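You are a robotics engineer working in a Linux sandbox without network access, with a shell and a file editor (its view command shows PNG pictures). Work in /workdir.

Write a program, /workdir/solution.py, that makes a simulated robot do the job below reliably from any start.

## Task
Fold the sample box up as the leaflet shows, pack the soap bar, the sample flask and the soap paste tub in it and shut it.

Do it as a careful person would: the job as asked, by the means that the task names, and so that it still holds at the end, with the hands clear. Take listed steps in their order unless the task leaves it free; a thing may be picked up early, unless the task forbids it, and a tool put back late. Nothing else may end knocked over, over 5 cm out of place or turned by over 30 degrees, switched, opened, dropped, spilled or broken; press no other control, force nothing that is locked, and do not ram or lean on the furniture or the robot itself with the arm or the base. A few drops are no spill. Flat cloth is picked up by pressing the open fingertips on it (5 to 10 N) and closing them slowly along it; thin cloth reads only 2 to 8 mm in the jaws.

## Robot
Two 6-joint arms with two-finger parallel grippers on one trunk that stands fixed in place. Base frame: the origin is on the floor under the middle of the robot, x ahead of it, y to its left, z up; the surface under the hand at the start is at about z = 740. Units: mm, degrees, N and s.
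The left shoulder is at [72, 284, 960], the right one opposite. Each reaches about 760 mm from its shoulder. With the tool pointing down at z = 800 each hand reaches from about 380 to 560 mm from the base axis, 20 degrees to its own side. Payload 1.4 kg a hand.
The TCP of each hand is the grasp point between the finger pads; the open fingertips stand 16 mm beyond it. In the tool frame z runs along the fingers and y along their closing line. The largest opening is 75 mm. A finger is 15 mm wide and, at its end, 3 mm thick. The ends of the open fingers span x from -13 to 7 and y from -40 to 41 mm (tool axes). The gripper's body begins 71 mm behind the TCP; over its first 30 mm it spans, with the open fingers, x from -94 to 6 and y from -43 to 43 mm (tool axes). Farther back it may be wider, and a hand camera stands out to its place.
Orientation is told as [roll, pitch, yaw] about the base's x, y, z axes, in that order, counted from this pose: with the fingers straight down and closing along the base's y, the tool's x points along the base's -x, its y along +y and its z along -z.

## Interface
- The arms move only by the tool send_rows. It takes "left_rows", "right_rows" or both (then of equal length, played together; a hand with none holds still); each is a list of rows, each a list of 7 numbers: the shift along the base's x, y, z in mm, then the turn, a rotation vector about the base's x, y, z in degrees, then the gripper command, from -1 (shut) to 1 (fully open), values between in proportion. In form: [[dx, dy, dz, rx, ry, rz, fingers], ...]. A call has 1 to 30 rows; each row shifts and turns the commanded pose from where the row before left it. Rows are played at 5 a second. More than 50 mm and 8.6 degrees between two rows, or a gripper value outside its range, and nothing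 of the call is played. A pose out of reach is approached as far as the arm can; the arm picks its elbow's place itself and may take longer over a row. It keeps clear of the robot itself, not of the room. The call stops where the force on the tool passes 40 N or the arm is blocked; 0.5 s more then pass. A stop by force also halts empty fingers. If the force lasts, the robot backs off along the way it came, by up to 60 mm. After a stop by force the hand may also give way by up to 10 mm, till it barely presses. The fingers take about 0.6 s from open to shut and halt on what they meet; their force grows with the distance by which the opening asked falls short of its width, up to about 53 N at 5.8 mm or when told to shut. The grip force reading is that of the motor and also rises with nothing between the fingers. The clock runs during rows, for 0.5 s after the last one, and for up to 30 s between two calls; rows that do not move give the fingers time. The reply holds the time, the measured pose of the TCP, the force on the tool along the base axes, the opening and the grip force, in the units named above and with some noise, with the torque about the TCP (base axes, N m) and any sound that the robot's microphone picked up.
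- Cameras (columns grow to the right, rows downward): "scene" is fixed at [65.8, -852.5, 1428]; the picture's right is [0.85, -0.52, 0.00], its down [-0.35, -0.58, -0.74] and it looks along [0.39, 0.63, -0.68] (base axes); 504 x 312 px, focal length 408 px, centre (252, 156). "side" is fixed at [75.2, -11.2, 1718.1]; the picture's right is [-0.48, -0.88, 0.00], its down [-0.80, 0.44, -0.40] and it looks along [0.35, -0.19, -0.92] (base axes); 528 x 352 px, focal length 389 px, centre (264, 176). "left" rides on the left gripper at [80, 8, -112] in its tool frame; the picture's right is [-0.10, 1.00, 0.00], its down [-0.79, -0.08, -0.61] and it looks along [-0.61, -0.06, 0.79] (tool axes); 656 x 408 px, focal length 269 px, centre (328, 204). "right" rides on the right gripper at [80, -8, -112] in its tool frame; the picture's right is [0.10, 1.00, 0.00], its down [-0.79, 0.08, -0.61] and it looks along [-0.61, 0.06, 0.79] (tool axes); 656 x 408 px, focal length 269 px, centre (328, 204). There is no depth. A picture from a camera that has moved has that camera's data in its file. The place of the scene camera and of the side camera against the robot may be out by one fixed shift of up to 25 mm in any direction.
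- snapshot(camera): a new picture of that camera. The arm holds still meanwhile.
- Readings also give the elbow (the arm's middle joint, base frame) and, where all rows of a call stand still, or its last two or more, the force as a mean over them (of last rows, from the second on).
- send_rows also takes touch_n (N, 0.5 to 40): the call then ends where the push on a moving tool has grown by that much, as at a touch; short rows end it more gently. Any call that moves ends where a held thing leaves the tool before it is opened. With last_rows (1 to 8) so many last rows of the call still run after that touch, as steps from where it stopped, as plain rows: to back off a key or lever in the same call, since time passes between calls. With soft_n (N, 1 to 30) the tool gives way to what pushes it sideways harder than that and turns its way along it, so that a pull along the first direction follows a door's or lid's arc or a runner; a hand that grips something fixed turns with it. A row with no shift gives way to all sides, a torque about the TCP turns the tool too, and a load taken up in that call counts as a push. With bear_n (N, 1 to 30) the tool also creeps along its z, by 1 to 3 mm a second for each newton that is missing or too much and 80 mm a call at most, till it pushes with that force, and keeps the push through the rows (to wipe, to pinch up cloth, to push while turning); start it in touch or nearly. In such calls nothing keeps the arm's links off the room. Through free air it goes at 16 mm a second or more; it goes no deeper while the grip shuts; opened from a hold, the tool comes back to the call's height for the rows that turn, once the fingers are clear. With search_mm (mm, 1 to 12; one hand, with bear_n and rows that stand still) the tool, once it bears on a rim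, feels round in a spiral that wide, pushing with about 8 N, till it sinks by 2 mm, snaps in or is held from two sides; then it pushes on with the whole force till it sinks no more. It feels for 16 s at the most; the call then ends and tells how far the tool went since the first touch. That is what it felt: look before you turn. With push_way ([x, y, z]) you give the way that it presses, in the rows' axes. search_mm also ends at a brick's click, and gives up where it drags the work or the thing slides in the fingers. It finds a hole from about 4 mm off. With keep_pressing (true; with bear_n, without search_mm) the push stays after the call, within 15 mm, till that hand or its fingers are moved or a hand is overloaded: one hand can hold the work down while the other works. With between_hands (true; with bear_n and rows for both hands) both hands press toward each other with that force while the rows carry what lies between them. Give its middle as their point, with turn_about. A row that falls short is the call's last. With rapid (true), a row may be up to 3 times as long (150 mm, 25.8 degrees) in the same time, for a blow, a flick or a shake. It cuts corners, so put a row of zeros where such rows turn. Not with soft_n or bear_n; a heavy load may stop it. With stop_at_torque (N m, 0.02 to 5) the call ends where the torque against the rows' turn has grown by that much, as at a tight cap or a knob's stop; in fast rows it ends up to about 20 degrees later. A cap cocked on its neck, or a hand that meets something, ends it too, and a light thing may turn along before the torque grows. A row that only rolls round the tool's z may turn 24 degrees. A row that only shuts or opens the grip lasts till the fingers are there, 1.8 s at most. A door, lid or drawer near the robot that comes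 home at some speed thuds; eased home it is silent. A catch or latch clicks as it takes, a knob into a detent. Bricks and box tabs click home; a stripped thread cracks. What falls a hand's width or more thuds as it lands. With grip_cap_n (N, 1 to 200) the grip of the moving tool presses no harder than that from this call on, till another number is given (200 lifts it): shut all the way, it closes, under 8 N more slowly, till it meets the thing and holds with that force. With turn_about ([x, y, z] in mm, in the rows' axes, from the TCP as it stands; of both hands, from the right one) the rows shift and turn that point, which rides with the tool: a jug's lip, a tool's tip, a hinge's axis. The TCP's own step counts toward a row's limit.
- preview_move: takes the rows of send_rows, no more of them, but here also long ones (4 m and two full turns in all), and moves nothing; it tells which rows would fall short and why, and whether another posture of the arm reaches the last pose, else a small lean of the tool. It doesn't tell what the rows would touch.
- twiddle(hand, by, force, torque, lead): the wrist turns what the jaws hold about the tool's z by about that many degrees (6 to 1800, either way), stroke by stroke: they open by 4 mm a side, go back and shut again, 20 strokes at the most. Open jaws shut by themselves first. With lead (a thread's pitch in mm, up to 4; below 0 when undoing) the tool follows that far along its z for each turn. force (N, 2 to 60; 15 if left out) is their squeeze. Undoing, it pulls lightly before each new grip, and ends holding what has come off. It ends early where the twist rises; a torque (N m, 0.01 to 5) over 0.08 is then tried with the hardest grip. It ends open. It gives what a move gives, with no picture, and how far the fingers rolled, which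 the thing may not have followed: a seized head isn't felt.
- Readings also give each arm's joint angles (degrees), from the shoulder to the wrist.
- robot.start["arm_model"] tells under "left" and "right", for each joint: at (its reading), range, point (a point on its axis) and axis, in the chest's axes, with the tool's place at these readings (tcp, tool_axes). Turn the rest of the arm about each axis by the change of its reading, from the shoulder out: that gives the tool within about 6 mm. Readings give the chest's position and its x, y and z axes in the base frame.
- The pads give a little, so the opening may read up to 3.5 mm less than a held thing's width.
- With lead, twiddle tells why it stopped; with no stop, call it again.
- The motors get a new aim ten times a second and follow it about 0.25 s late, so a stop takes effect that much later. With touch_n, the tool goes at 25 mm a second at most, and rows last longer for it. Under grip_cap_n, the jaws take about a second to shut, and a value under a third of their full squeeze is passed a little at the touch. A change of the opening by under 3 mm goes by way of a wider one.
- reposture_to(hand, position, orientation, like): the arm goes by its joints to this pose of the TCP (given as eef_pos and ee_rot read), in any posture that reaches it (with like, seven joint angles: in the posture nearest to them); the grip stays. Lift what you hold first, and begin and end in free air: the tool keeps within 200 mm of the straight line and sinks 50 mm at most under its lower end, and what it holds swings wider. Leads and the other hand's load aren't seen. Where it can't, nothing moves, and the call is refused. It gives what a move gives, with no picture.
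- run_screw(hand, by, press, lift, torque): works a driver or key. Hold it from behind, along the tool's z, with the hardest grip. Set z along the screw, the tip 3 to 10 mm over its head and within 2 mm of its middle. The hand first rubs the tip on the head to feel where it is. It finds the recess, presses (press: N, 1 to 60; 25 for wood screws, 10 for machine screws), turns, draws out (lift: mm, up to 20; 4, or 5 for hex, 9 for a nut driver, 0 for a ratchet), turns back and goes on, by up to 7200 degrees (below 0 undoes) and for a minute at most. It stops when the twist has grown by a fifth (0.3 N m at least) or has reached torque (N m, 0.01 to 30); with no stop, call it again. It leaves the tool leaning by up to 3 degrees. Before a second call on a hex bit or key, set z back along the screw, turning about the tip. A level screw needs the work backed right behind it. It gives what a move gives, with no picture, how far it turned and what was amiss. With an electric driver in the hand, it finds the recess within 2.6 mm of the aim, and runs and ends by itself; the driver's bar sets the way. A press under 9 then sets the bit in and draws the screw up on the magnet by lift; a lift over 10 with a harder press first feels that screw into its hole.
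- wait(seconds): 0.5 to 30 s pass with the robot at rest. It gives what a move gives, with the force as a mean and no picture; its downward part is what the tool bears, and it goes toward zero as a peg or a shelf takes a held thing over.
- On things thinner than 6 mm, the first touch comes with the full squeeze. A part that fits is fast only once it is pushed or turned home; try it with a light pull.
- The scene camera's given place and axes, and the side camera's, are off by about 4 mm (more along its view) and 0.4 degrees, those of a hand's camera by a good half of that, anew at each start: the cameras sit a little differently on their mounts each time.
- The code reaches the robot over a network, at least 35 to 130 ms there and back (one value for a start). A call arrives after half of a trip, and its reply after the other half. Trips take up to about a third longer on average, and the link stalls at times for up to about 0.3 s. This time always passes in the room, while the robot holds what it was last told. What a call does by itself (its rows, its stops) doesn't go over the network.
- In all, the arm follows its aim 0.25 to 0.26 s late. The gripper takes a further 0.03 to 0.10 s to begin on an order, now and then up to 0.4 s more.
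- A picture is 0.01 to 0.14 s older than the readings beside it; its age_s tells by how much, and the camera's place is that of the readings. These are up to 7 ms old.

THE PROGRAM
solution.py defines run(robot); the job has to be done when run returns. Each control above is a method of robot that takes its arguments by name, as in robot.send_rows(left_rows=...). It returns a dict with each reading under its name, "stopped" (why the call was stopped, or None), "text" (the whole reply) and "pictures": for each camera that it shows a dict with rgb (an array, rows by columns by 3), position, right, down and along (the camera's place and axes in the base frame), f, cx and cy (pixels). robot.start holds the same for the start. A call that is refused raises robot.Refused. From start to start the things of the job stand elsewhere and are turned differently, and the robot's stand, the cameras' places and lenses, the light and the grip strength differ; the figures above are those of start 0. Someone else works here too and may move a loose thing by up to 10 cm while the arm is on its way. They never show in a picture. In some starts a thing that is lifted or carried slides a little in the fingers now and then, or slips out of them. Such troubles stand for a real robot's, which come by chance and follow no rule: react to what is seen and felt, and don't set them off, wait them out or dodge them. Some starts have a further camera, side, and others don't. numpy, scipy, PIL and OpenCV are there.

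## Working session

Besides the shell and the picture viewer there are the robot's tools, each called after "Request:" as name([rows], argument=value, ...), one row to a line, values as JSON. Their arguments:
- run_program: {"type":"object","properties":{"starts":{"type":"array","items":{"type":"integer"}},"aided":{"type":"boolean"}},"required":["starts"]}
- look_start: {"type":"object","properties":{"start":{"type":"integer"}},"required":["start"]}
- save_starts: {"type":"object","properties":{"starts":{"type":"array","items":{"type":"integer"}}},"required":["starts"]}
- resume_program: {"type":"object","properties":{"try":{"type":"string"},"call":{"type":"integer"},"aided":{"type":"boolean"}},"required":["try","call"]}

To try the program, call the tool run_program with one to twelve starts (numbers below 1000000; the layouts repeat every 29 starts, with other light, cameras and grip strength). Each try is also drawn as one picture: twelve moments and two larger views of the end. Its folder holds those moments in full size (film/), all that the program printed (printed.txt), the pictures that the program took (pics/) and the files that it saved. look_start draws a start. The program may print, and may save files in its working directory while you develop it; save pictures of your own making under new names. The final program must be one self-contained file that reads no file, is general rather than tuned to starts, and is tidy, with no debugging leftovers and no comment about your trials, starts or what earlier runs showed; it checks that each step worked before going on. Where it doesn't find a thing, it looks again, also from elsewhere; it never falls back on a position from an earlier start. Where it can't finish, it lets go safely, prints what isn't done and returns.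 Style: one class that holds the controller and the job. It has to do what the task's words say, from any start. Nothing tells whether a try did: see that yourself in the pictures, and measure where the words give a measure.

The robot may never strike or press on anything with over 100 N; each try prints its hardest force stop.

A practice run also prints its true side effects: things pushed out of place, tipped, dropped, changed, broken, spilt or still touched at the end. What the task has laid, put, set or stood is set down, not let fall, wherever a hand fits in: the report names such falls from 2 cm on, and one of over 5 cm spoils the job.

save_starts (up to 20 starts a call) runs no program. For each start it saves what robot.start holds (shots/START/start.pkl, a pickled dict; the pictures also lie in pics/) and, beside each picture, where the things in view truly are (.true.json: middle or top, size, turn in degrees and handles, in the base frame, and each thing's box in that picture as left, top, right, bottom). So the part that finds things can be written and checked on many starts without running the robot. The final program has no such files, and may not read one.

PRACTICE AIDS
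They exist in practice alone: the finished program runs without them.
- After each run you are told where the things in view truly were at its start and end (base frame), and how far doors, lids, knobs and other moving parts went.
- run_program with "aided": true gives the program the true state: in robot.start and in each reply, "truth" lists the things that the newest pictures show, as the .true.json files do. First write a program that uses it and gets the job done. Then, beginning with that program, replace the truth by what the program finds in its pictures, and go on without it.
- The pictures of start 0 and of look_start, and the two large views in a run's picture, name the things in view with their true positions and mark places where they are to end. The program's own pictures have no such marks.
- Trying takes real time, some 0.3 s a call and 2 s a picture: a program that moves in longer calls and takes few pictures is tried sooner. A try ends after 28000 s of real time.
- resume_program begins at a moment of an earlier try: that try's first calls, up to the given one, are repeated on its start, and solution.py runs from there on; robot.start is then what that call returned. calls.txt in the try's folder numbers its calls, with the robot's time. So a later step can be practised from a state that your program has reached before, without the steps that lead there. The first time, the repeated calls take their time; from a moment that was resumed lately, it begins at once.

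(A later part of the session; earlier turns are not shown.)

Request:
run_program(starts=[0,3,17,1,11,13,2,23], aided=true)

```text
start 0: the program ran to its end; ended at 1466 s after 526 calls; force stops 0; side effects: none; picture: runs/084_start0/film.png
truly, at the start (base frame, mm): sample box middle [324.0, -168.0, 741.0], turned -4.0 degrees; soap bar middle [595.0, -374.0, 751.0], turned 70.0 degrees; sample box inside top [324.0, -166.0, 743.0], turned -4.0 degrees; sample flask middle [267.0, -493.0, 750.0], turned -70.0 degrees; soap paste tub middle [512.0, -540.0, 750.0], turned 143.0 degrees; sample box inner wall middle [314.0, -329.0, 741.0], turned to 0.0 degrees (shut 90.0, open 0.0); sample box wall top middle [316.0, -302.0, 741.0], turned to -0.0 degrees (shut 90.0, open 0.0); sample box left back ear middle [215.0, -55.0, 741.0], turned to 0.0 degrees (shut 90.0, open 0.0); sample box front wall middle [317.0, -274.0, 741.0], turned to -0.0 degrees (shut 90.0, open 0.0); sample box back wall middle [331.0, -62.0, 741.0], turned to -0.0 degrees (shut 90.0, open 0.0); sample box left lid wing middle [232.0, 49.0, 741.0], turned to 0.0 degrees (shut 90.0, open 0.0); sample box lid middle [338.0, 39.0, 741.0], turned to 0.0 degrees (shut 90.0, open 0.0); sample box right front ear middle [433.0, -282.0, 741.0], turned to -0.0 degrees (shut 90.0, open 0.0); sample box left front ear middle [202.0, -267.0, 741.0], turned to -0.0 degrees (shut 90.0, open 0.0); sample box left side middle [208.0, -160.0, 741.0], turned to 0.0 degrees (shut 90.0, open 0.0); sample box lid flap middle [344.0, 135.0, 741.0], turned to 0.0 degrees (shut 90.0, open 0.0)
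truly, at the end (base frame, mm): sample box middle [331.0, -283.0, 741.0], turned -6.0 degrees; soap bar middle [595.0, -374.0, 751.0], turned 70.0 degrees; sample box inside top [331.0, -281.0, 743.0], turned -6.0 degrees; sample flask middle [267.0, -493.0, 750.0], turned -70.0 degrees; soap paste tub middle [512.0, -540.0, 750.0], turned 143.0 degrees; sample box wall top middle [323.0, -361.0, 791.0], turned to 87.9 degrees (shut 90.0, open 0.0); sample box left front ear middle [261.0, -355.0, 766.0], turned to 89.6 degrees (shut 90.0, open 0.0); sample box inner wall middle [324.0, -357.0, 767.0], turned to 91.2 degrees (shut 90.0, open 0.0); sample box front wall middle [323.0, -364.0, 766.0], turned to 89.4 degrees (shut 90.0, open 0.0); sample box left side middle [240.0, -274.0, 766.0], turned to 89.4 degrees (shut 90.0, open 0.0); sample box right front ear middle [386.0, -367.0, 766.0], turned to 89.6 degrees (shut 90.0, open 0.0); sample box left back ear middle [275.0, -197.0, 766.0], turned to 87.5 degrees (shut 90.0, open 0.0); sample box right side middle [422.0, -292.0, 766.0], turned to 89.1 degrees (shut 90.0, open 0.0); sample box right back ear middle [403.0, -209.0, 766.0], turned to 85.5 degrees (shut 90.0, open 0.0); sample box left lid wing middle [264.0, -89.0, 812.0], turned to 93.8 degrees (shut 90.0, open 0.0); sample box back wall middle [341.0, -177.0, 747.0], turned to 12.6 degrees (shut 90.0, open 0.0)
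truly, parts that move: sample box inner wall turns from 90 (shut) to 0 (open) degrees: 0 at the start, -0.4 to 123.4 on the way, 91.2 at the end; sample box wall top turns from 90 (shut) to 0 (open) degrees: -0 at the start, -0.4 to 89.6 on the way, 87.9 at the end; sample box left back ear turns from 90 (shut) to 0 (open) degrees: 0 at the start, -6.1 to 149.4 on the way, 87.5 at the end; sample box front wall turns from 90 (shut) to 0 (open) degrees: -0 at the start, -0.4 to 90.6 on the way, 89.4 at the end; sample box back wall turns from 90 (shut) to 0 (open) degrees: -0 at the start, -1 to 48.9 on the way, 12.6 at the end; sample box left lid wing turns from 90 (shut) to 0 (open) degrees: 0 at the start, 0 to 157.5 on the way, 93.8 at the end; sample box lid turns from 90 (shut) to 0 (open) degrees: 0 at the start, -1.9 to 47.4 on the way, 20.6 at the end; sample box right front ear turns from 90 (shut) to 0 (open) degrees: -0 at the start, -6.7 to 142.9 on the way, 89.6 at the end
Could not fold the right side up: the card slipped out of the fingers
Could not crease the wall top: the card slipped out of the fingers

start 3: the program ran to its end; ended at 896 s after 368 calls; force stops 0; side effects: none; picture: runs/084_start3/film.png
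truly, at the start (base frame, mm): sample box middle [432.0, 201.0, 741.0], turned 22.0 degrees; soap bar middle [463.0, -67.0, 751.0], turned 164.0 degrees; sample box inside top [432.0, 202.0, 743.0], turned 22.0 degrees; sample flask middle [383.0, -172.0, 750.0], turned -1.0 degrees; soap paste tub middle [563.0, -175.0, 750.0], turned -31.0 degrees; sample box left side middle [324.0, 158.0, 741.0], turned to 0.0 degrees (shut 90.0, open 0.0); sample box left front ear middle [364.0, 58.0, 741.0], turned to -0.0 degrees (shut 90.0, open 0.0); sample box left back ear middle [286.0, 256.0, 741.0], turned to 0.0 degrees (shut 90.0, open 0.0); sample box inner wall middle [491.0, 50.0, 741.0], turned to -0.0 degrees (shut 90.0, open 0.0); sample box front wall middle [471.0, 102.0, 741.0], turned to -0.0 degrees (shut 90.0, open 0.0); sample box wall top middle [481.0, 76.0, 741.0], turned to -0.0 degrees (shut 90.0, open 0.0); sample box back wall middle [393.0, 299.0, 741.0], turned to -0.0 degrees (shut 90.0, open 0.0); sample box left lid wing middle [257.0, 358.0, 741.0], turned to 0.0 degrees (shut 90.0, open 0.0); sample box right side middle [540.0, 243.0, 741.0], turned to 0.0 degrees (shut 90.0, open 0.0); sample box right front ear middle [580.0, 143.0, 741.0], turned to -0.0 degrees (shut 90.0, open 0.0); sample box lid middle [356.0, 393.0, 741.0], turned to -0.0 degrees (shut 90.0, open 0.0)
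truly, at the end (base frame, mm): sample box middle [444.0, 167.0, 741.0], turned 20.0 degrees; soap bar middle [463.0, -67.0, 751.0], turned 164.0 degrees; sample box inside top [444.0, 169.0, 743.0], turned 20.0 degrees; sample flask middle [383.0, -172.0, 750.0], turned -1.0 degrees; soap paste tub middle [563.0, -175.0, 750.0], turned -31.0 degrees; sample box left lid wing middle [271.0, 327.0, 742.0], turned to 0.1 degrees (shut 90.0, open 0.0); sample box left back ear middle [354.0, 218.0, 769.0], turned to 87.7 degrees (shut 90.0, open 0.0); sample box lid middle [372.0, 362.0, 742.0], turned to -0.1 degrees (shut 90.0, open 0.0); sample box lid flap middle [338.0, 452.0, 742.0], turned to 0.0 degrees (shut 90.0, open 0.0); sample box back wall middle [407.0, 267.0, 742.0], turned to 0.0 degrees (shut 90.0, open 0.0); refill can middle [530.0, -485.0, 823.0], turned -90.0 degrees; sample box right back ear middle [479.0, 267.0, 769.0], turned to 84.3 degrees (shut 90.0, open 0.0); sample box left side middle [356.0, 134.0, 766.0], turned to 83.7 degrees (shut 90.0, open 0.0); sample box right lid wing middle [470.0, 402.0, 742.0], turned to 0.6 degrees (shut 90.0, open 0.0); sample box right side middle [532.0, 200.0, 766.0], turned to 83.9 degrees (shut 90.0, open 0.0); sample box left front ear middle [410.0, 74.0, 769.0], turned to 95.5 degrees (shut 90.0, open 0.0)
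truly, parts that move: sample box left side turns from 90 (shut) to 0 (open) degrees: 0 at the start, 0 to 140.1 on the way, 83.7 at the end; sample box left front ear turns from 90 (shut) to 0 (open) degrees: -0 at the start, -8.2 to 171.1 on the way, 95.5 at the end; sample box left back ear turns from 90 (shut) to 0 (open) degrees: 0 at the start, -8.4 to 148.5 on the way, 87.7 at the end; sample box inner wall turns from 90 (shut) to 0 (open) degrees: -0 at the start, -0.2 to 16.9 on the way, 2.2 at the end; sample box front wall turns from 90 (shut) to 0 (open) degrees: -0 at the start, -0.3 to 108.4 on the way, 38.3 at the end; sample box wall top turns from 90 (shut) to 0 (open) degrees: -0 at the start, -0 to 157.4 on the way, 80.7 at the end; sample box back wall turns from 90 (shut) to 0 (open) degrees: -0 at the start, -1.4 to 2 on the way, 0 at the end; sample box left lid wing turns from 90 (shut) to 0 (open) degrees: 0 at the start, 0 to 0.1 on the way, 0.1 at the end
Could not fold the right side up: the card slipped out of the fingers
Could not crease the wall top: the card slipped out of the fingers

start 17: the program ran to its end; ended at 689 s after 260 calls; force stops 0; side effects: none; picture: runs/084_start17/film.png
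truly, at the start (base frame, mm): sample box middle [365.0, 162.0, 741.0], turned -6.0 degrees; soap bar middle [348.0, -142.0, 751.0], turned -84.0 degrees; sample box inside top [365.0, 164.0, 743.0], turned -6.0 degrees; sample flask middle [590.0, -177.0, 750.0], turned -36.0 degrees; soap paste tub middle [454.0, -145.0, 750.0], turned 61.0 degrees; sample box left side middle [249.0, 175.0, 741.0], turned to 0.0 degrees (shut 90.0, open 0.0); sample box front wall middle [353.0, 57.0, 741.0], turned to -0.0 degrees (shut 90.0, open 0.0); sample box left front ear middle [238.0, 68.0, 741.0], turned to -0.0 degrees (shut 90.0, open 0.0); sample box wall top middle [350.0, 29.0, 741.0], turned to -0.0 degrees (shut 90.0, open 0.0); sample box inner wall middle [347.0, 2.0, 741.0], turned to 0.0 degrees (shut 90.0, open 0.0); sample box back wall middle [376.0, 268.0, 741.0], turned to -0.0 degrees (shut 90.0, open 0.0); refill can middle [480.0, -535.0, 823.0], turned -90.0 degrees; sample box left back ear middle [261.0, 280.0, 741.0], turned to 0.0 degrees (shut 90.0, open 0.0); sample box right side middle [480.0, 150.0, 741.0], turned to 0.0 degrees (shut 90.0, open 0.0); sample box right front ear middle [468.0, 43.0, 741.0], turned to -0.0 degrees (shut 90.0, open 0.0); sample box right back ear middle [492.0, 255.0, 741.0], turned to 0.0 degrees (shut 90.0, open 0.0)
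truly, at the end (base frame, mm): sample box middle [389.0, 157.0, 742.0], turned 1.0 degrees; soap bar middle [348.0, -142.0, 751.0], turned -84.0 degrees; sample box inside top [389.0, 159.0, 743.0], turned 1.0 degrees; sample flask middle [590.0, -177.0, 750.0], turned -36.0 degrees; soap paste tub middle [454.0, -145.0, 750.0], turned 61.0 degrees; sample box left back ear middle [320.0, 236.0, 769.0], turned to 85.8 degrees (shut 90.0, open 0.0); sample box left lid wing middle [278.0, 365.0, 742.0], turned to 0.0 degrees (shut 90.0, open 0.0); sample box lid middle [384.0, 364.0, 741.0], turned to -0.0 degrees (shut 90.0, open 0.0); sample box back wall middle [386.0, 263.0, 741.0], turned to 0.0 degrees (shut 90.0, open 0.0); sample box left side middle [295.0, 155.0, 766.0], turned to 83.2 degrees (shut 90.0, open 0.0); sample box right back ear middle [454.0, 238.0, 769.0], turned to 88.1 degrees (shut 90.0, open 0.0); sample box lid flap middle [382.0, 461.0, 741.0], turned to 0.0 degrees (shut 90.0, open 0.0); refill can middle [480.0, -535.0, 823.0], turned -90.0 degrees; sample box right lid wing middle [490.0, 370.0, 742.0], turned to 0.1 degrees (shut 90.0, open 0.0); sample box left front ear middle [325.0, 77.0, 769.0], turned to 89.1 degrees (shut 90.0, open 0.0); sample box right side middle [483.0, 159.0, 766.0], turned to 83.7 degrees (shut 90.0, open 0.0)
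truly, parts that move: sample box left side turns from 90 (shut) to 0 (open) degrees: 0 at the start, 0 to 139.6 on the way, 83.2 at the end; sample box front wall turns from 90 (shut) to 0 (open) degrees: -0 at the start, -0.5 to 2.7 on the way, -0 at the end; sample box left front ear turns from 90 (shut) to 0 (open) degrees: -0 at the start, -7.1 to 150.6 on the way, 89.1 at the end; sample box wall top turns from 90 (shut) to 0 (open) degrees: -0 at the start, -0 to 6.7 on the way, 5.1 at the end; sample box inner wall turns from 90 (shut) to 0 (open) degrees: 0 at the start, -2.1 to 1.6 on the way, -0.7 at the end; sample box back wall turns from 90 (shut) to 0 (open) degrees: -0 at the start, -1.2 to 0.4 on the way, 0 at the end; sample box left back ear turns from 90 (shut) to 0 (open) degrees: 0 at the start, -7.3 to 146.6 on the way, 85.8 at the end; sample box right side turns from 90 (shut) to 0 (open) degrees: 0 at the start, 0 to 139.9 on the way, 83.7 at the end
Could not crease the wall top: the card slipped out of the fingers
Could not crease the wall top: the card slipped out of the fingers

start 1: the program ran to its end; ended at 533 s after 207 calls; force stops 0; side effects: none; picture: runs/084_start1/film.png
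truly, at the start (base frame, mm): sample box middle [328.0, 129.0, 741.0], turned 52.0 degrees; soap bar middle [562.0, -18.0, 751.0], turned -15.0 degrees; sample box inside top [327.0, 130.0, 743.0], turned 52.0 degrees; sample flask middle [517.0, -173.0, 750.0], turned 105.0 degrees; soap paste tub middle [625.0, 111.0, 750.0], turned 176.0 degrees; sample box right side middle [400.0, 221.0, 741.0], turned to 0.0 degrees (shut 90.0, open 0.0); sample box left front ear middle [342.0, -28.0, 741.0], turned to -0.0 degrees (shut 90.0, open 0.0); sample box front wall middle [412.0, 64.0, 741.0], turned to -0.0 degrees (shut 90.0, open 0.0); sample box back wall middle [244.0, 194.0, 741.0], turned to -0.0 degrees (shut 90.0, open 0.0); sample box right front ear middle [484.0, 155.0, 741.0], turned to -0.0 degrees (shut 90.0, open 0.0); sample box right back ear middle [316.0, 286.0, 741.0], turned to 0.0 degrees (shut 90.0, open 0.0); box folding leaflet middle [470.0, 357.0, 873.0], turned -45.0 degrees; sample box wall top middle [434.0, 47.0, 741.0], turned to -0.0 degrees (shut 90.0, open 0.0); sample box left side middle [257.0, 37.0, 741.0], turned to 0.0 degrees (shut 90.0, open 0.0); sample box inner wall middle [456.0, 30.0, 741.0], turned to 0.0 degrees (shut 90.0, open 0.0); sample box left back ear middle [174.0, 102.0, 741.0], turned to 0.0 degrees (shut 90.0, open 0.0)
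truly, at the end (base frame, mm): sample box middle [359.0, 120.0, 742.0], turned 45.0 degrees; soap bar middle [562.0, -18.0, 751.0], turned -15.0 degrees; sample box inside top [358.0, 121.0, 743.0], turned 45.0 degrees; sample flask middle [517.0, -173.0, 750.0], turned 105.0 degrees; soap paste tub middle [625.0, 111.0, 750.0], turned 176.0 degrees; box folding leaflet middle [470.0, 357.0, 873.0], turned -45.0 degrees; sample box right back ear middle [352.0, 262.0, 766.0], turned to -0.9 degrees (shut 90.0, open 0.0); sample box right lid wing middle [286.0, 344.0, 742.0], turned to 0.2 degrees (shut 90.0, open 0.0); sample box lid middle [213.0, 267.0, 741.0], turned to 0.0 degrees (shut 90.0, open 0.0); sample box lid flap middle [145.0, 335.0, 742.0], turned to 0.0 degrees (shut 90.0, open 0.0); sample box back wall middle [285.0, 195.0, 742.0], turned to -0.0 degrees (shut 90.0, open 0.0); sample box left back ear middle [235.0, 136.0, 768.0], turned to 39.3 degrees (shut 90.0, open 0.0); sample box right side middle [427.0, 186.0, 766.0], turned to 82.9 degrees (shut 90.0, open 0.0); sample box left lid wing middle [136.0, 194.0, 742.0], turned to 0.2 degrees (shut 90.0, open 0.0); sample box left side middle [293.0, 53.0, 766.0], turned to 83.9 degrees (shut 90.0, open 0.0); sample box right front ear middle [461.0, 110.0, 769.0], turned to 89.0 degrees (shut 90.0, open 0.0)
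truly, parts that move: sample box right side turns from 90 (shut) to 0 (open) degrees: 0 at the start, 0 to 139.2 on the way, 82.9 at the end; sample box left front ear turns from 90 (shut) to 0 (open) degrees: -0 at the start, -8.3 to 149.6 on the way, 88.9 at the end; sample box front wall turns from 90 (shut) to 0 (open) degrees: -0 at the start, -0 to 1.5 on the way, 0.7 at the end; sample box back wall turns from 90 (shut) to 0 (open) degrees: -0 at the start, -1.2 to 0.3 on the way, -0 at the end; sample box right front ear turns from 90 (shut) to 0 (open) degrees: -0 at the start, -6.7 to 149.6 on the way, 89 at the end; sample box right back ear turns from 90 (shut) to 0 (open) degrees: 0 at the start, -6.8 to 0.1 on the way, -0.9 at the end; sample box wall top turns from 90 (shut) to 0 (open) degrees: -0 at the start, -0 to -0 on the way, -0 at the end; sample box left side turns from 90 (shut) to 0 (open) degrees: 0 at the start, 0 to 140.1 on the way, 83.9 at the end
Could not fold the left back ear in: the arm was stopped on its way
Could not fold the left back ear in: the arm was stopped on its way
Could not fold the left back ear in: the arm was stopped on its way

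start 11: the program ran to its end; ended at 1342 s after 508 calls; force stops 0; side effects: none; picture: runs/084_start11/film.png
truly, at the start (base frame, mm): sample box middle [385.0, 187.0, 741.0], turned 29.0 degrees; soap bar middle [667.0, -128.0, 751.0], turned -40.0 degrees; sample box inside top [384.0, 189.0, 743.0], turned 29.0 degrees; sample flask middle [722.0, 85.0, 750.0], turned -8.0 degrees; soap paste tub middle [532.0, -83.0, 750.0], turned -89.0 degrees; sample box back wall middle [334.0, 280.0, 741.0], turned to -0.0 degrees (shut 90.0, open 0.0); sample box left side middle [283.0, 131.0, 741.0], turned to 0.0 degrees (shut 90.0, open 0.0); sample box left back ear middle [232.0, 224.0, 741.0], turned to 0.0 degrees (shut 90.0, open 0.0); sample box front wall middle [436.0, 94.0, 741.0], turned to -0.0 degrees (shut 90.0, open 0.0); sample box right side middle [487.0, 244.0, 741.0], turned to 0.0 degrees (shut 90.0, open 0.0); sample box left front ear middle [335.0, 37.0, 741.0], turned to -0.0 degrees (shut 90.0, open 0.0); sample box right back ear middle [435.0, 336.0, 741.0], turned to 0.0 degrees (shut 90.0, open 0.0); sample box wall top middle [450.0, 70.0, 741.0], turned to -0.0 degrees (shut 90.0, open 0.0); sample box lid middle [285.0, 369.0, 741.0], turned to 0.0 degrees (shut 90.0, open 0.0); sample box left lid wing middle [190.0, 320.0, 741.0], turned to 0.0 degrees (shut 90.0, open 0.0); sample box inner wall middle [463.0, 46.0, 741.0], turned to 0.0 degrees (shut 90.0, open 0.0)
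truly, at the end (base frame, mm): sample box middle [530.0, 119.0, 742.0], turned 86.0 degrees; soap bar middle [667.0, -128.0, 751.0], turned -40.0 degrees; sample box inside top [528.0, 119.0, 743.0], turned 86.0 degrees; sample flask middle [722.0, 85.0, 750.0], turned -8.0 degrees; soap paste tub middle [532.0, -83.0, 750.0], turned -89.0 degrees; sample box right lid wing middle [327.0, 221.0, 760.0], turned to 94.4 degrees (shut 90.0, open 0.0); sample box right back ear middle [457.0, 190.0, 767.0], turned to 89.1 degrees (shut 90.0, open 0.0); sample box lid flap middle [227.0, 143.0, 742.0], turned to 0.0 degrees (shut 90.0, open 0.0); sample box lid middle [323.0, 135.0, 741.0], turned to 0.1 degrees (shut 90.0, open 0.0); box folding leaflet middle [584.0, 392.0, 873.0], turned -47.0 degrees; sample box back wall middle [424.0, 128.0, 742.0], turned to -0.2 degrees (shut 90.0, open 0.0); sample box right side middle [537.0, 211.0, 766.0], turned to 89.1 degrees (shut 90.0, open 0.0); sample box left lid wing middle [314.0, 52.0, 760.0], turned to 98.6 degrees (shut 90.0, open 0.0); sample box left back ear middle [446.0, 61.0, 767.0], turned to 88.1 degrees (shut 90.0, open 0.0)
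truly, parts that move: sample box back wall turns from 90 (shut) to 0 (open) degrees: -0 at the start, -1.2 to 2.3 on the way, -0.2 at the end; sample box left side turns from 90 (shut) to 0 (open) degrees: 0 at the start, 0 to 140.9 on the way, 89.1 at the end; sample box left back ear turns from 90 (shut) to 0 (open) degrees: 0 at the start, -10.2 to 149.3 on the way, 88.1 at the end; sample box front wall turns from 90 (shut) to 0 (open) degrees: -0 at the start, -0.6 to 90.9 on the way, 89.4 at the end; sample box right side turns from 90 (shut) to 0 (open) degrees: 0 at the start, 0 to 140.3 on the way, 89.1 at the end; sample box left front ear turns from 90 (shut) to 0 (open) degrees: -0 at the start, -10 to 150 on the way, 89.6 at the end; sample box right back ear turns from 90 (shut) to 0 (open) degrees: 0 at the start, -8.8 to 150.3 on the way, 89.1 at the end; sample box wall top turns from 90 (shut) to 0 (open) degrees: -0 at the start, -0 to 90.7 on the way, 88 at the end
Could not crease the wall top: the card slipped out of the fingers
Could not crease the wall top: the card slipped out of the fingers
Could not fold the lid flap in: the arm was stopped on its way
Could not fold the lid flap in: the arm was stopped on its way
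Could not fold the lid flap in: the arm was stopped on its way

start 13: the program ran to its end; ended at 1072 s after 458 calls; force stops 0; side effects: none; picture: runs/084_start13/film.png
truly, at the start (base frame, mm): sample box middle [371.0, 13.0, 741.0], turned 48.0 degrees; soap bar middle [613.0, -54.0, 751.0], turned -13.0 degrees; sample box inside top [369.0, 14.0, 743.0], turned 48.0 degrees; sample flask middle [569.0, -234.0, 750.0], turned -67.0 degrees; soap paste tub middle [706.0, -205.0, 750.0], turned -72.0 degrees; sample box back wall middle [291.0, 83.0, 741.0], turned to -0.0 degrees (shut 90.0, open 0.0); sample box left front ear middle [374.0, -145.0, 741.0], turned to -0.0 degrees (shut 90.0, open 0.0); sample box right back ear middle [369.0, 170.0, 741.0], turned to 0.0 degrees (shut 90.0, open 0.0); sample box lid middle [216.0, 151.0, 741.0], turned to 0.0 degrees (shut 90.0, open 0.0); sample box right side middle [448.0, 100.0, 741.0], turned to 0.0 degrees (shut 90.0, open 0.0); sample box right lid wing middle [284.0, 232.0, 741.0], turned to 0.0 degrees (shut 90.0, open 0.0); sample box left back ear middle [215.0, -4.0, 741.0], turned to 0.0 degrees (shut 90.0, open 0.0); sample box left side middle [293.0, -74.0, 741.0], turned to 0.0 degrees (shut 90.0, open 0.0); sample box left lid wing middle [143.0, 74.0, 741.0], turned to 0.0 degrees (shut 90.0, open 0.0); sample box wall top middle [471.0, -76.0, 741.0], turned to -0.0 degrees (shut 90.0, open 0.0); sample box front wall middle [450.0, -58.0, 741.0], turned to -0.0 degrees (shut 90.0, open 0.0)
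truly, at the end (base frame, mm): sample box middle [491.0, 12.0, 742.0], turned 54.0 degrees; soap bar middle [613.0, -54.0, 751.0], turned -13.0 degrees; sample box inside top [490.0, 13.0, 743.0], turned 54.0 degrees; sample flask middle [569.0, -234.0, 750.0], turned -67.0 degrees; soap paste tub middle [706.0, -205.0, 750.0], turned -72.0 degrees; sample box lid flap middle [245.0, 189.0, 742.0], turned to 0.2 degrees (shut 90.0, open 0.0); sample box right lid wing middle [382.0, 221.0, 742.0], turned to 0.1 degrees (shut 90.0, open 0.0); box folding leaflet middle [551.0, 281.0, 873.0], turned -43.0 degrees; sample box lid middle [323.0, 133.0, 741.0], turned to 0.0 degrees (shut 90.0, open 0.0); sample box left lid wing middle [270.0, 64.0, 760.0], turned to 90.2 degrees (shut 90.0, open 0.0); sample box right back ear middle [465.0, 111.0, 766.0], turned to 87.9 degrees (shut 90.0, open 0.0); sample box left side middle [438.0, -62.0, 766.0], turned to 89.0 degrees (shut 90.0, open 0.0); sample box back wall middle [405.0, 74.0, 742.0], turned to -0.0 degrees (shut 90.0, open 0.0)
truly, parts that move: sample box back wall turns from 90 (shut) to 0 (open) degrees: -0 at the start, -1.1 to 3.1 on the way, -0 at the end; sample box left front ear turns from 90 (shut) to 0 (open) degrees: -0 at the start, -6.7 to 149.7 on the way, 89.6 at the end; sample box right back ear turns from 90 (shut) to 0 (open) degrees: 0 at the start, -6.7 to 148.8 on the way, 87.9 at the end; sample box lid turns from 90 (shut) to 0 (open) degrees: 0 at the start, -0.2 to 0.2 on the way, 0 at the end; sample box right side turns from 90 (shut) to 0 (open) degrees: 0 at the start, 0 to 139 on the way, 89 at the end; sample box right lid wing turns from 90 (shut) to 0 (open) degrees: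 0 at the start, -0.2 to 0.2 on the way, 0.1 at the end; sample box left back ear turns from 90 (shut) to 0 (open) degrees: 0 at the start, -6.8 to 150.4 on the way, 87.6 at the end; sample box left side turns from 90 (shut) to 0 (open) degrees: 0 at the start, 0 to 139.3 on the way, 89 at the end
Could not fold the right lid wing up: the card slipped out of the fingers
Could not fold the right lid wing up: the card slipped out of the fingers
Could not fold the right lid wing up: the card slipped out of the fingers

start 2: the program ran to its end; ended at 1042 s after 433 calls; force stops 0; side effects: none; picture: runs/084_start2/film.png
truly, at the start (base frame, mm): sample box middle [228.0, 269.0, 741.0], turned 85.0 degrees; soap bar middle [538.0, 206.0, 751.0], turned 174.0 degrees; sample box inside top [226.0, 269.0, 743.0], turned 85.0 degrees; sample flask middle [524.0, 420.0, 750.0], turned 126.0 degrees; soap paste tub middle [660.0, 254.0, 750.0], turned 60.0 degrees; sample box left front ear middle [324.0, 143.0, 741.0], turned to -0.0 degrees (shut 90.0, open 0.0); sample box left side middle [217.0, 153.0, 741.0], turned to 0.0 degrees (shut 90.0, open 0.0); sample box right side middle [239.0, 384.0, 741.0], turned to 0.0 degrees (shut 90.0, open 0.0); sample box front wall middle [334.0, 259.0, 741.0], turned to -0.0 degrees (shut 90.0, open 0.0); sample box left back ear middle [112.0, 163.0, 741.0], turned to 0.0 degrees (shut 90.0, open 0.0); sample box right front ear middle [346.0, 374.0, 741.0], turned to -0.0 degrees (shut 90.0, open 0.0); sample box wall top middle [362.0, 256.0, 741.0], turned to -0.0 degrees (shut 90.0, open 0.0); sample box back wall middle [122.0, 278.0, 741.0], turned to -0.0 degrees (shut 90.0, open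 0.0); sample box right back ear middle [133.0, 394.0, 741.0], turned to 0.0 degrees (shut 90.0, open 0.0); sample box inner wall middle [389.0, 254.0, 741.0], turned to -0.0 degrees (shut 90.0, open 0.0); box folding leaflet middle [254.0, 585.0, 873.0], turned 0.0 degrees
truly, at the end (base frame, mm): sample box middle [323.0, 215.0, 742.0], turned 82.0 degrees; soap bar middle [566.0, 332.0, 751.0], turned 163.0 degrees; sample box inside top [321.0, 216.0, 743.0], turned 82.0 degrees; sample flask middle [524.0, 420.0, 750.0], turned 126.0 degrees; soap paste tub middle [706.0, 298.0, 750.0], turned 54.0 degrees; sample box right back ear middle [254.0, 293.0, 769.0], turned to 89.0 degrees (shut 90.0, open 0.0); sample box right side middle [336.0, 309.0, 766.0], turned to 82.6 degrees (shut 90.0, open 0.0); sample box right front ear middle [410.0, 269.0, 770.0], turned to 87.9 degrees (shut 90.0, open 0.0); sample box back wall middle [217.0, 230.0, 741.0], turned to 0.1 degrees (shut 90.0, open 0.0); sample box left back ear middle [234.0, 160.0, 769.0], turned to 86.1 degrees (shut 90.0, open 0.0); box folding leaflet middle [261.0, 604.0, 873.0], turned 0.0 degrees; sample box right lid wing middle [129.0, 350.0, 742.0], turned to 0.1 degrees (shut 90.0, open 0.0); sample box left side middle [309.0, 122.0, 766.0], turned to 82.9 degrees (shut 90.0, open 0.0); sample box left front ear middle [395.0, 138.0, 770.0], turned to 80.6 degrees (shut 90.0, open 0.0); sample box lid middle [117.0, 245.0, 741.0], turned to 0.0 degrees (shut 90.0, open 0.0); sample box front wall middle [428.0, 200.0, 742.0], turned to -0.6 degrees (shut 90.0, open 0.0)
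truly, parts that move: sample box left front ear turns from 90 (shut) to 0 (open) degrees: -0 at the start, -6.5 to 149 on the way, 80.6 at the end; sample box left side turns from 90 (shut) to 0 (open) degrees: 0 at the start, 0 to 139 on the way, 82.9 at the end; sample box right side turns from 90 (shut) to 0 (open) degrees: 0 at the start, 0 to 138.6 on the way, 82.6 at the end; sample box front wall turns from 90 (shut) to 0 (open) degrees: -0 at the start, -2 to 3.5 on the way, -0.6 at the end; sample box left back ear turns from 90 (shut) to 0 (open) degrees: 0 at the start, -6.7 to 148.5 on the way, 86.1 at the end; sample box right front ear turns from 90 (shut) to 0 (open) degrees: -0 at the start, -5.9 to 148.8 on the way, 87.9 at the end; sample box wall top turns from 90 (shut) to 0 (open) degrees: -0 at the start, -0 to 9.4 on the way, 9.4 at the end; sample box back wall turns from 90 (shut) to 0 (open) degrees: -0 at the start, -1.8 to 2.4 on the way, 0.1 at the end
Could not crease the wall top: the card slipped out of the fingers

start 23: the program ran to its end; ended at 779 s after 327 calls; force stops 0; side effects: none; picture: runs/084_start23/film.png
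truly, at the start (base frame, mm): sample box middle [260.0, 277.0, 741.0], turned 83.0 degrees; soap bar middle [607.0, 234.0, 751.0], turned -36.0 degrees; sample box inside top [259.0, 277.0, 743.0], turned 83.0 degrees; sample flask middle [651.0, 339.0, 750.0], turned -8.0 degrees; soap paste tub middle [580.0, 485.0, 750.0], turned -58.0 degrees; sample box right side middle [275.0, 392.0, 741.0], turned to 0.0 degrees (shut 90.0, open 0.0); sample box front wall middle [366.0, 264.0, 741.0], turned to -0.0 degrees (shut 90.0, open 0.0); sample box right front ear middle [381.0, 379.0, 741.0], turned to -0.0 degrees (shut 90.0, open 0.0); sample box wall top middle [394.0, 260.0, 741.0], turned to -0.0 degrees (shut 90.0, open 0.0); sample box left side middle [246.0, 161.0, 741.0], turned to 0.0 degrees (shut 90.0, open 0.0); sample box back wall middle [155.0, 290.0, 741.0], turned to -0.0 degrees (shut 90.0, open 0.0); sample box right back ear middle [170.0, 405.0, 741.0], turned to 0.0 degrees (shut 90.0, open 0.0); sample box inner wall middle [421.0, 257.0, 741.0], turned to 0.0 degrees (shut 90.0, open 0.0); sample box left front ear middle [353.0, 148.0, 741.0], turned to -0.0 degrees (shut 90.0, open 0.0); box folding leaflet middle [230.0, 583.0, 873.0], turned 1.0 degrees; sample box left back ear middle [141.0, 174.0, 741.0], turned to 0.0 degrees (shut 90.0, open 0.0)
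truly, at the end (base frame, mm): sample box middle [415.0, 430.0, 742.0], turned 176.0 degrees; soap bar middle [656.0, 253.0, 751.0], turned -88.0 degrees; sample box inside top [415.0, 429.0, 743.0], turned 176.0 degrees; sample flask middle [677.0, 368.0, 750.0], turned -58.0 degrees; soap paste tub middle [601.0, 550.0, 750.0], turned -110.0 degrees; sample box right back ear middle [342.0, 357.0, 769.0], turned to 88.4 degrees (shut 90.0, open 0.0); sample box right side middle [321.0, 438.0, 766.0], turned to 82.8 degrees (shut 90.0, open 0.0); sample box back wall middle [407.0, 324.0, 742.0], turned to -0.0 degrees (shut 90.0, open 0.0); sample box right front ear middle [356.0, 514.0, 769.0], turned to 89.3 degrees (shut 90.0, open 0.0); sample box right lid wing middle [293.0, 229.0, 742.0], turned to 0.1 degrees (shut 90.0, open 0.0); sample box left back ear middle [476.0, 346.0, 769.0], turned to 88.4 degrees (shut 90.0, open 0.0); sample box lid middle [399.0, 224.0, 741.0], turned to 0.0 degrees (shut 90.0, open 0.0); sample box left side middle [509.0, 423.0, 766.0], turned to 82.8 degrees (shut 90.0, open 0.0); sample box left front ear middle [486.0, 504.0, 770.0], turned to 88.1 degrees (shut 90.0, open 0.0); sample box front wall middle [423.0, 536.0, 742.0], turned to 0.0 degrees (shut 90.0, open 0.0); sample box lid flap middle [391.0, 127.0, 742.0], turned to 0.0 degrees (shut 90.0, open 0.0)
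truly, parts that move: sample box right side turns from 90 (shut) to 0 (open) degrees: 0 at the start, 0 to 138.4 on the way, 82.8 at the end; sample box front wall turns from 90 (shut) to 0 (open) degrees: -0 at the start, -0.2 to 2.4 on the way, 0 at the end; sample box right front ear turns from 90 (shut) to 0 (open) degrees: -0 at the start, -5.6 to 150.4 on the way, 89.3 at the end; sample box wall top turns from 90 (shut) to 0 (open) degrees: -0 at the start, -0 to 0.1 on the way, 0.1 at the end; sample box left side turns from 90 (shut) to 0 (open) degrees: 0 at the start, 0 to 139 on the way, 82.8 at the end; sample box back wall turns from 90 (shut) to 0 (open) degrees: -0 at the start, -1.3 to 0.4 on the way, -0 at the end; sample box right back ear turns from 90 (shut) to 0 (open) degrees: 0 at the start, -5.7 to 148.5 on the way, 88.4 at the end; sample box inner wall turns from 90 (shut) to 0 (open) degrees: 0 at the start, 0 to 0 on the way, -0 at the end
Could not crease the wall top: no arm can get at it
Could not crease the wall top: no arm can get at it
Could not crease the wall top: no arm can get at it
```

```bash
cd /workdir; grep END runs/084*/log.txt; awk 'NR%8==1' tmp/mon.txt; cat > dev/st <<'E'
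#!/bin/bash
# dev/st run_start step [last] : log of one step
awk -v a="$2" -v b="${3:-$2}" '$0~"^== STEP "a" "{f=1} f{print} $0~"^MARK "b" "{exit}' /workdir/runs/$1/log.txt | sed "s/  */ /g;s/\[ /[/g;s/ \]/]/g;s/ aim//" | grep -vE "look|^cpu" | awk '/^[0-9]+ [0-9.]+ /{$2=""}{print}'| cut -c1-${W:-150}
E
chmod +x dev/st; cat > dev/sum.py <<'E'
import sys,glob,re
for d in sorted(glob.glob(f'/workdir/runs/{sys.argv[1]}*')):
    o=[]
    for l in open(d+'/log.txt'):
        if l.startswith('== STEP'):
            w=l.split()[2:];o.append('|'+w[0]+' '+''.join(x[0] for x in w[1:] if x not in('the','fold')))
        elif l.startswith('  way'): o.append(l.split()[1][0]+l.split()[3][:-1])
        elif l.startswith('=to'): o.append('>')
        elif l.startswith('!!'): o.append('!!'+l[3:].replace('failed ','').replace('the ','')[:14].strip())
        elif 'click' in l: o.append('click')
    print(d.split('_')[-1],' '.join(o))
E
python3 dev/sum.py 084
```

```text
runs/084_start0/log.txt:END began 52 real 1662 cpu 47
runs/084_start1/log.txt:END began 54 real 644 cpu 22
runs/084_start11/log.txt:END began 54 real 1554 cpu 55
runs/084_start13/log.txt:END began 84 real 1226 cpu 38
runs/084_start17/log.txt:END began 83 real 831 cpu 25
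runs/084_start2/log.txt:END began 51 real 1262 cpu 33
runs/084_start23/log.txt:END began 80 real 939 cpu 30
runs/084_start3/log.txt:END began 81 real 1031 cpu 35
01:08:53 289 0.93 1
01:14:54 982 0.26 17
01:20:54 955 0.44 15
01:26:54 735 0.17 10
01:32:54 501 0.12 5
01:38:55 319 0.27 1
start0 |1 rsu r2.1 !!card slipped o |2 rsu r2.2 |3 lsu > l2.2 |4 lfei |5 rfei |6 lbei |7 rbei |8 cwt r1.4 !!card slipped o |9 cwt r1.4 |10 rfwo r3.0 l0.8 click |11 llwu l2.5 |12 llwi > l1.3 |13 rlwu l0.7 |14 rlwi l0.7 |15 lfi l1.0 |16 bwu > r3.8 l0.9 |17 bwu > r4.4 l3.5 |18 bwu r3.5 l3.1
start1 |1 lsu l0.9 |2 rsu l1.0 |3 lfei |4 rfei |5 rfei |6 lbei > l1.1 |7 lbei !!arm was stoppe |8 lbei !!arm was stoppe |9 lbei !!arm was stoppe
start11 |1 rsu l0.0 |2 lsu l0.3 |3 lfei |4 rfei |5 rfei |6 lbei |7 lbei |8 rbei |9 rbei |10 cwt > r1.6 !!card slipped o |11 cwt r1.7 !!card slipped o |12 rfwo > l4.8 r1.0 click !!leeway left -5 !!leeway left -4 |13 llwu > r2.0 |14 llwi r1.7 |15 rlwu > r1.6 |16 rlwi r1.2 |17 lfi > l1.7 !!arm was stoppe |18 lfi l1.7 !!arm was stoppe |19 lfi l1.7 !!arm was stoppe
start13 |1 rsu l0.3 |2 lsu > l0.8 |3 lfei |4 rfei |5 rfei |6 lbei |7 lbei |8 rbei |9 rbei |10 cwt r1.5 |11 rfwo > r3.6 l3.0 click !!leeway right 0 !!leeway right 1 |12 llwu > l3.0 |13 llwi > l1.7 |14 rlwu l0.2 !!card slipped o |15 rlwu l0.2 !!card slipped o |16 rlwu l0.2 !!card slipped o
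start17 |1 rsu l1.6 |2 lsu > l2.6 |3 lfei |4 rfei |5 rfei |6 lbei |7 rbei |8 cwt l0.7 !!card slipped o |9 cwt l0.7 |10 cwt l0.6 !!card slipped o
start2 |1 rsu l1.1 |2 lsu > l1.1 |3 lfei |4 lfei |5 rfei |6 rfei |7 lbei > l1.7 |8 lbei |9 lbei > r1.1 |10 rbei |11 rfei |12 rbei |13 cwt > l1.9 |14 cwt l1.9 |15 cwt l1.8 !!card slipped o
start23 |1 rsu l0.3 |2 lsu > l2.7 |3 lfei |4 lfei |5 rfei |6 rfei |7 lbei > l1.0 |8 lbei |9 lbei > r0.9 |10 rbei |11 rbei |12 cwt !!no arm can get |13 cwt !!no arm can get |14 cwt !!no arm can get
start3 |1 rsu l1.6 !!card slipped o |2 lsu l2.4 |3 rsu l1.6 |4 lfei |5 rfei > l1.6 |6 rfei |7 lbei |8 rbei |9 cwt l1.1 !!card slipped o |10 cwt l0.7 |11 rfwo > r2.7 l1.2 |12 lsu > > l2.8 |13 rsu l1.9
```

```bash
cd /workdir; cat > dev/lifts.py <<'E'
import sys,glob,re
for d in sorted(sum((glob.glob(f'/workdir/runs/{a}*') for a in sys.argv[1:]),[])):
    for st in open(d+'/log.txt').read().split('== STEP ')[1:]:
        L=[re.sub(r' +',' ',l).replace('[ ','[').replace(' ]',']') for l in st.split('\n')]
        if not (L[0].endswith(' up') and 'back' not in L[0] or 'crease' in L[0] or 'flap' in L[0]): continue
        w=[i for i,l in enumerate(L) if l.startswith(' way')]
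        if not w: continue
        R=[m for l in L[w[-1]:] if (m:=re.match(r'(\d+) ([\d.]+) . aim\[(.*?)\] e\[(.*?)\] F\[(.*?)\] w([\d.]+) g(\d+)(.*)',l))]
        k=[i for i in range(1,len(R)) if float(R[i][2])-float(R[i-1][2])>19]
        nm=''.join(x[0] for x in L[0].split()[1:] if x not in('the','fold'))
        ax=1 if nm in('cwt','lfi') else 0;sg={'c':-1,'r':1,'l':-1}[nm[0]]*(-1 if nm=='lfi' else 1)
        if not k: print(d[-2:],nm,'no tilt',[r[6] for r in R[3:9]]);continue
        k=k[0];x=[float(v) for v in L[w[-1]].split('x [')[1][:-1].split()]
        def e(r): v=[float(v) for v in r[4].split()];return 'e%.0f,%.0f F%s w%s g%s'%(sg*v[ax],v[2],r[5].split()[2],r[6],r[7])
        def a(r): return ''.join(re.findall(r' (?:iw|wt|fw|[LR][sw]|flap)=-?\d+',r[8]))
        print(d[-2:],nm,L[w[-1]].split()[1][0],'p%.0f'%(x[2]*60),'BAD' if 'slipped' in st else 'ok ',e(R[k-2])+a(R[k-2]),'|',e(R[k-1])+a(R[k-1]),'|'+a(R[k]))
E
python3 dev/lifts.py 083 084 | sort -k2,2 -s
```

```text
t4 cwt r p-18 BAD e4,-4 F25 w60.0 g16 | e2,-7 F21 w44.2 g0 iw=11 wt=4 |
t4 cwt r p-18 BAD e2,-3 F25 w60.0 g16 | e2,-6 F22 w45.0 g10 iw=57 wt=11 | iw=25 wt=4
t0 cwt r p-12 BAD e-1,-2 F24 w65.0 g16 | e-3,-6 F24 w49.0 g0 iw=16 wt=3 |
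t0 cwt r p-12 ok  e1,0 F25 w63.7 g15 | e-1,-4 F20 w47.7 g2 iw=62 wt=10 | iw=34 wt=5
11 cwt r p-18 BAD e2,-4 F25 w62.7 g15 | e-3,-7 F23 w47.2 g0 Ls=92 wt=4 |
11 cwt r p-18 BAD e5,-3 F25 w59.3 g15 | e6,-4 F24 w47.4 g7 iw=35 wt=19 | iw=12 wt=5
13 cwt r p-18 ok  e0,-6 F18 w57.7 g14 | e0,-10 F20 w48.4 g3 iw=25 wt=26 | iw=10 wt=9
17 cwt l p-0 BAD e-0,-6 F18 w63.8 g15 | e-8,-12 F29 w46.0 g0 Rs=92 fw=0 iw=-1 wt=5 |
17 cwt no tilt ['74.6', '74.6', '64.0', '64.0', '50.3', '57.2']
17 cwt l p-12 BAD e5,-4 F18 w52.1 g16 iw=1 wt=7 | e-3,-12 F28 w46.8 g0 Rs=92 fw=0 iw=-1 wt=5 |
t2 cwt l p-12 ok  e-0,-4 F19 w62.6 g15 iw=1 | e-0,0 F1 w47.9 g0 | fw=-0
t2 cwt l p-12 ok  e1,-4 F19 w61.7 g15 | e-0,0 F2 w48.2 g0 Ls=83 wt=7 | wt=8
t2 cwt l p-12 BAD e6,-3 F17 w51.3 g16 wt=9 | e-0,0 F1 w47.3 g0 wt=6 | fw=-1 wt=8
t3 cwt l p-12 BAD e1,-5 F17 w63.0 g15 | e-0,-10 F22 w48.6 g14 iw=17 wt=34 | iw=1 wt=12
t3 cwt no tilt ['74.7', '74.9', '63.6', '63.6', '50.5', '57.4']
t0 lfi l p-18 ok  e4,-5 F25 w43.2 g15 wt=88 | e-1,-2 F25 w36.1 g16 flap=49 | flap=25
11 lfi no tilt ['74.9', '74.9']
11 lfi no tilt ['53.8', '75.2', '75.2']
11 lfi no tilt ['53.9', '75.0', '75.0']
t0 llwu l p-12 ok  e-0,-2 F26 w41.8 g16 | e-3,-2 F25 w37.2 g15 Lw=48 | Lw=23
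11 llwu r p-12 ok  e-1,-3 F20 w41.8 g15 | e-5,-6 F26 w37.1 g16 Lw=48 | Lw=26
13 llwu l p12 ok  e1,-3 F22 w41.3 g15 | e-3,-3 F24 w36.7 g12 Lw=48 | Lw=25
t4 lsu r p-30 ok  e3,-7 F24 w50.9 g16 | e-1,-5 F24 w44.2 g16 Ls=48 | Ls=23
t0 lsu l p-30 ok  e0,-4 F24 w51.0 g16 | e0,-3 F25 w44.4 g15 Ls=49 | Ls=24 Rs=81
t1 lsu l p-12 ok  e2,-3 F22 w51.1 g16 Ls=1 | e1,-3 F25 w45.0 g16 Ls=48 | Ls=25
11 lsu l p-12 ok  e1,-1 F26 w51.1 g15 Ls=1 | e-2,-1 F25 w44.6 g15 Ls=49 Rs=83 | Ls=25
13 lsu l p-12 ok  e-2,-6 F20 w52.0 g16 | e-3,-8 F26 w45.2 g16 Ls=47 | Ls=24
17 lsu l p-30 ok  e5,-5 F23 w51.1 g14 | e-1,-4 F23 w44.9 g16 Ls=48 | Ls=23
t2 lsu l p12 ok  e2,-3 F20 w47.3 g15 Ls=1 | e-1,-1 F26 w44.3 g15 Ls=48 | Ls=25
23 lsu l p18 ok  e-0,-3 F22 w51.0 g15 | e-2,-4 F24 w44.5 g15 Ls=47 | Ls=24
t3 lsu l p-30 ok  e2,-5 F24 w51.3 g16 | e-1,-3 F25 w44.3 g17 Ls=49 | Ls=25
t3 lsu no tilt ['2.5', '12.1', '1.8', '29.8', '29.8', '29.8']
t0 rlwu l p0 ok  e-3,-4 F19 w41.7 g15 | e-6,-4 F25 w37.5 g16 Rw=49 | Rw=26
11 rlwu r p-12 ok  e1,-4 F21 w42.0 g16 | e-1,-3 F25 w37.3 g15 Rw=49 | Rw=26
13 rlwu no tilt ['52.9', '40.7', '40.5', '27.2', '33.8', '34.0']
13 rlwu no tilt ['52.4', '41.4', '41.0', '27.0', '33.6', '33.2']
13 rlwu no tilt ['52.1', '41.2', '41.1', '26.6', '33.4', '33.6']
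t4 rsu r p0 ok  e-2,-6 F18 w52.0 g15 | e-7,-8 F20 w45.3 g16 Rs=46 | Rs=24
t0 rsu r p-12 BAD e0,-2 F19 w49.1 g15 | e-7,-9 F22 w34.9 g0 Rs=7 |
t0 rsu r p-12 ok  e-1,-2 F20 w46.4 g15 Rs=8 | e-6,-6 F27 w44.7 g16 Rs=54 | Rs=28
t1 rsu l p-12 ok  e2,-2 F18 w47.8 g17 Rs=2 | e-1,-1 F29 w45.1 g15 Rs=48 | Ls=83 Rs=24
11 rsu l p0 ok  e-2,-2 F20 w52.6 g15 | e-5,-5 F25 w45.1 g15 Rs=48 | Rs=23
13 rsu l p-12 ok  e-0,-5 F21 w51.2 g15 | e-2,-4 F27 w45.0 g15 Rs=48 | Rs=24
17 rsu l p0 ok  e-2,-6 F18 w52.0 g15 | e-8,-9 F24 w45.0 g15 Rs=47 | Rs=25
t2 rsu l p12 ok  e3,-3 F21 w48.6 g15 Rs=1 | e0,-2 F23 w44.7 g15 Rs=48 | Rs=24
23 rsu l p0 ok  e1,-4 F17 w51.4 g16 | e-2,-4 F24 w45.3 g15 Rs=47 | Rs=25
t3 rsu l p-12 BAD e-2,-5 F17 w49.7 g15 | e0,0 F0 w36.2 g0 |
t3 rsu no tilt ['3.7', '2.2', '2.0', '30.1', '30.1', '75.2']
t3 rsu no tilt ['2.2', '11.5', '2.5', '30.3', '30.3', '29.8']
```

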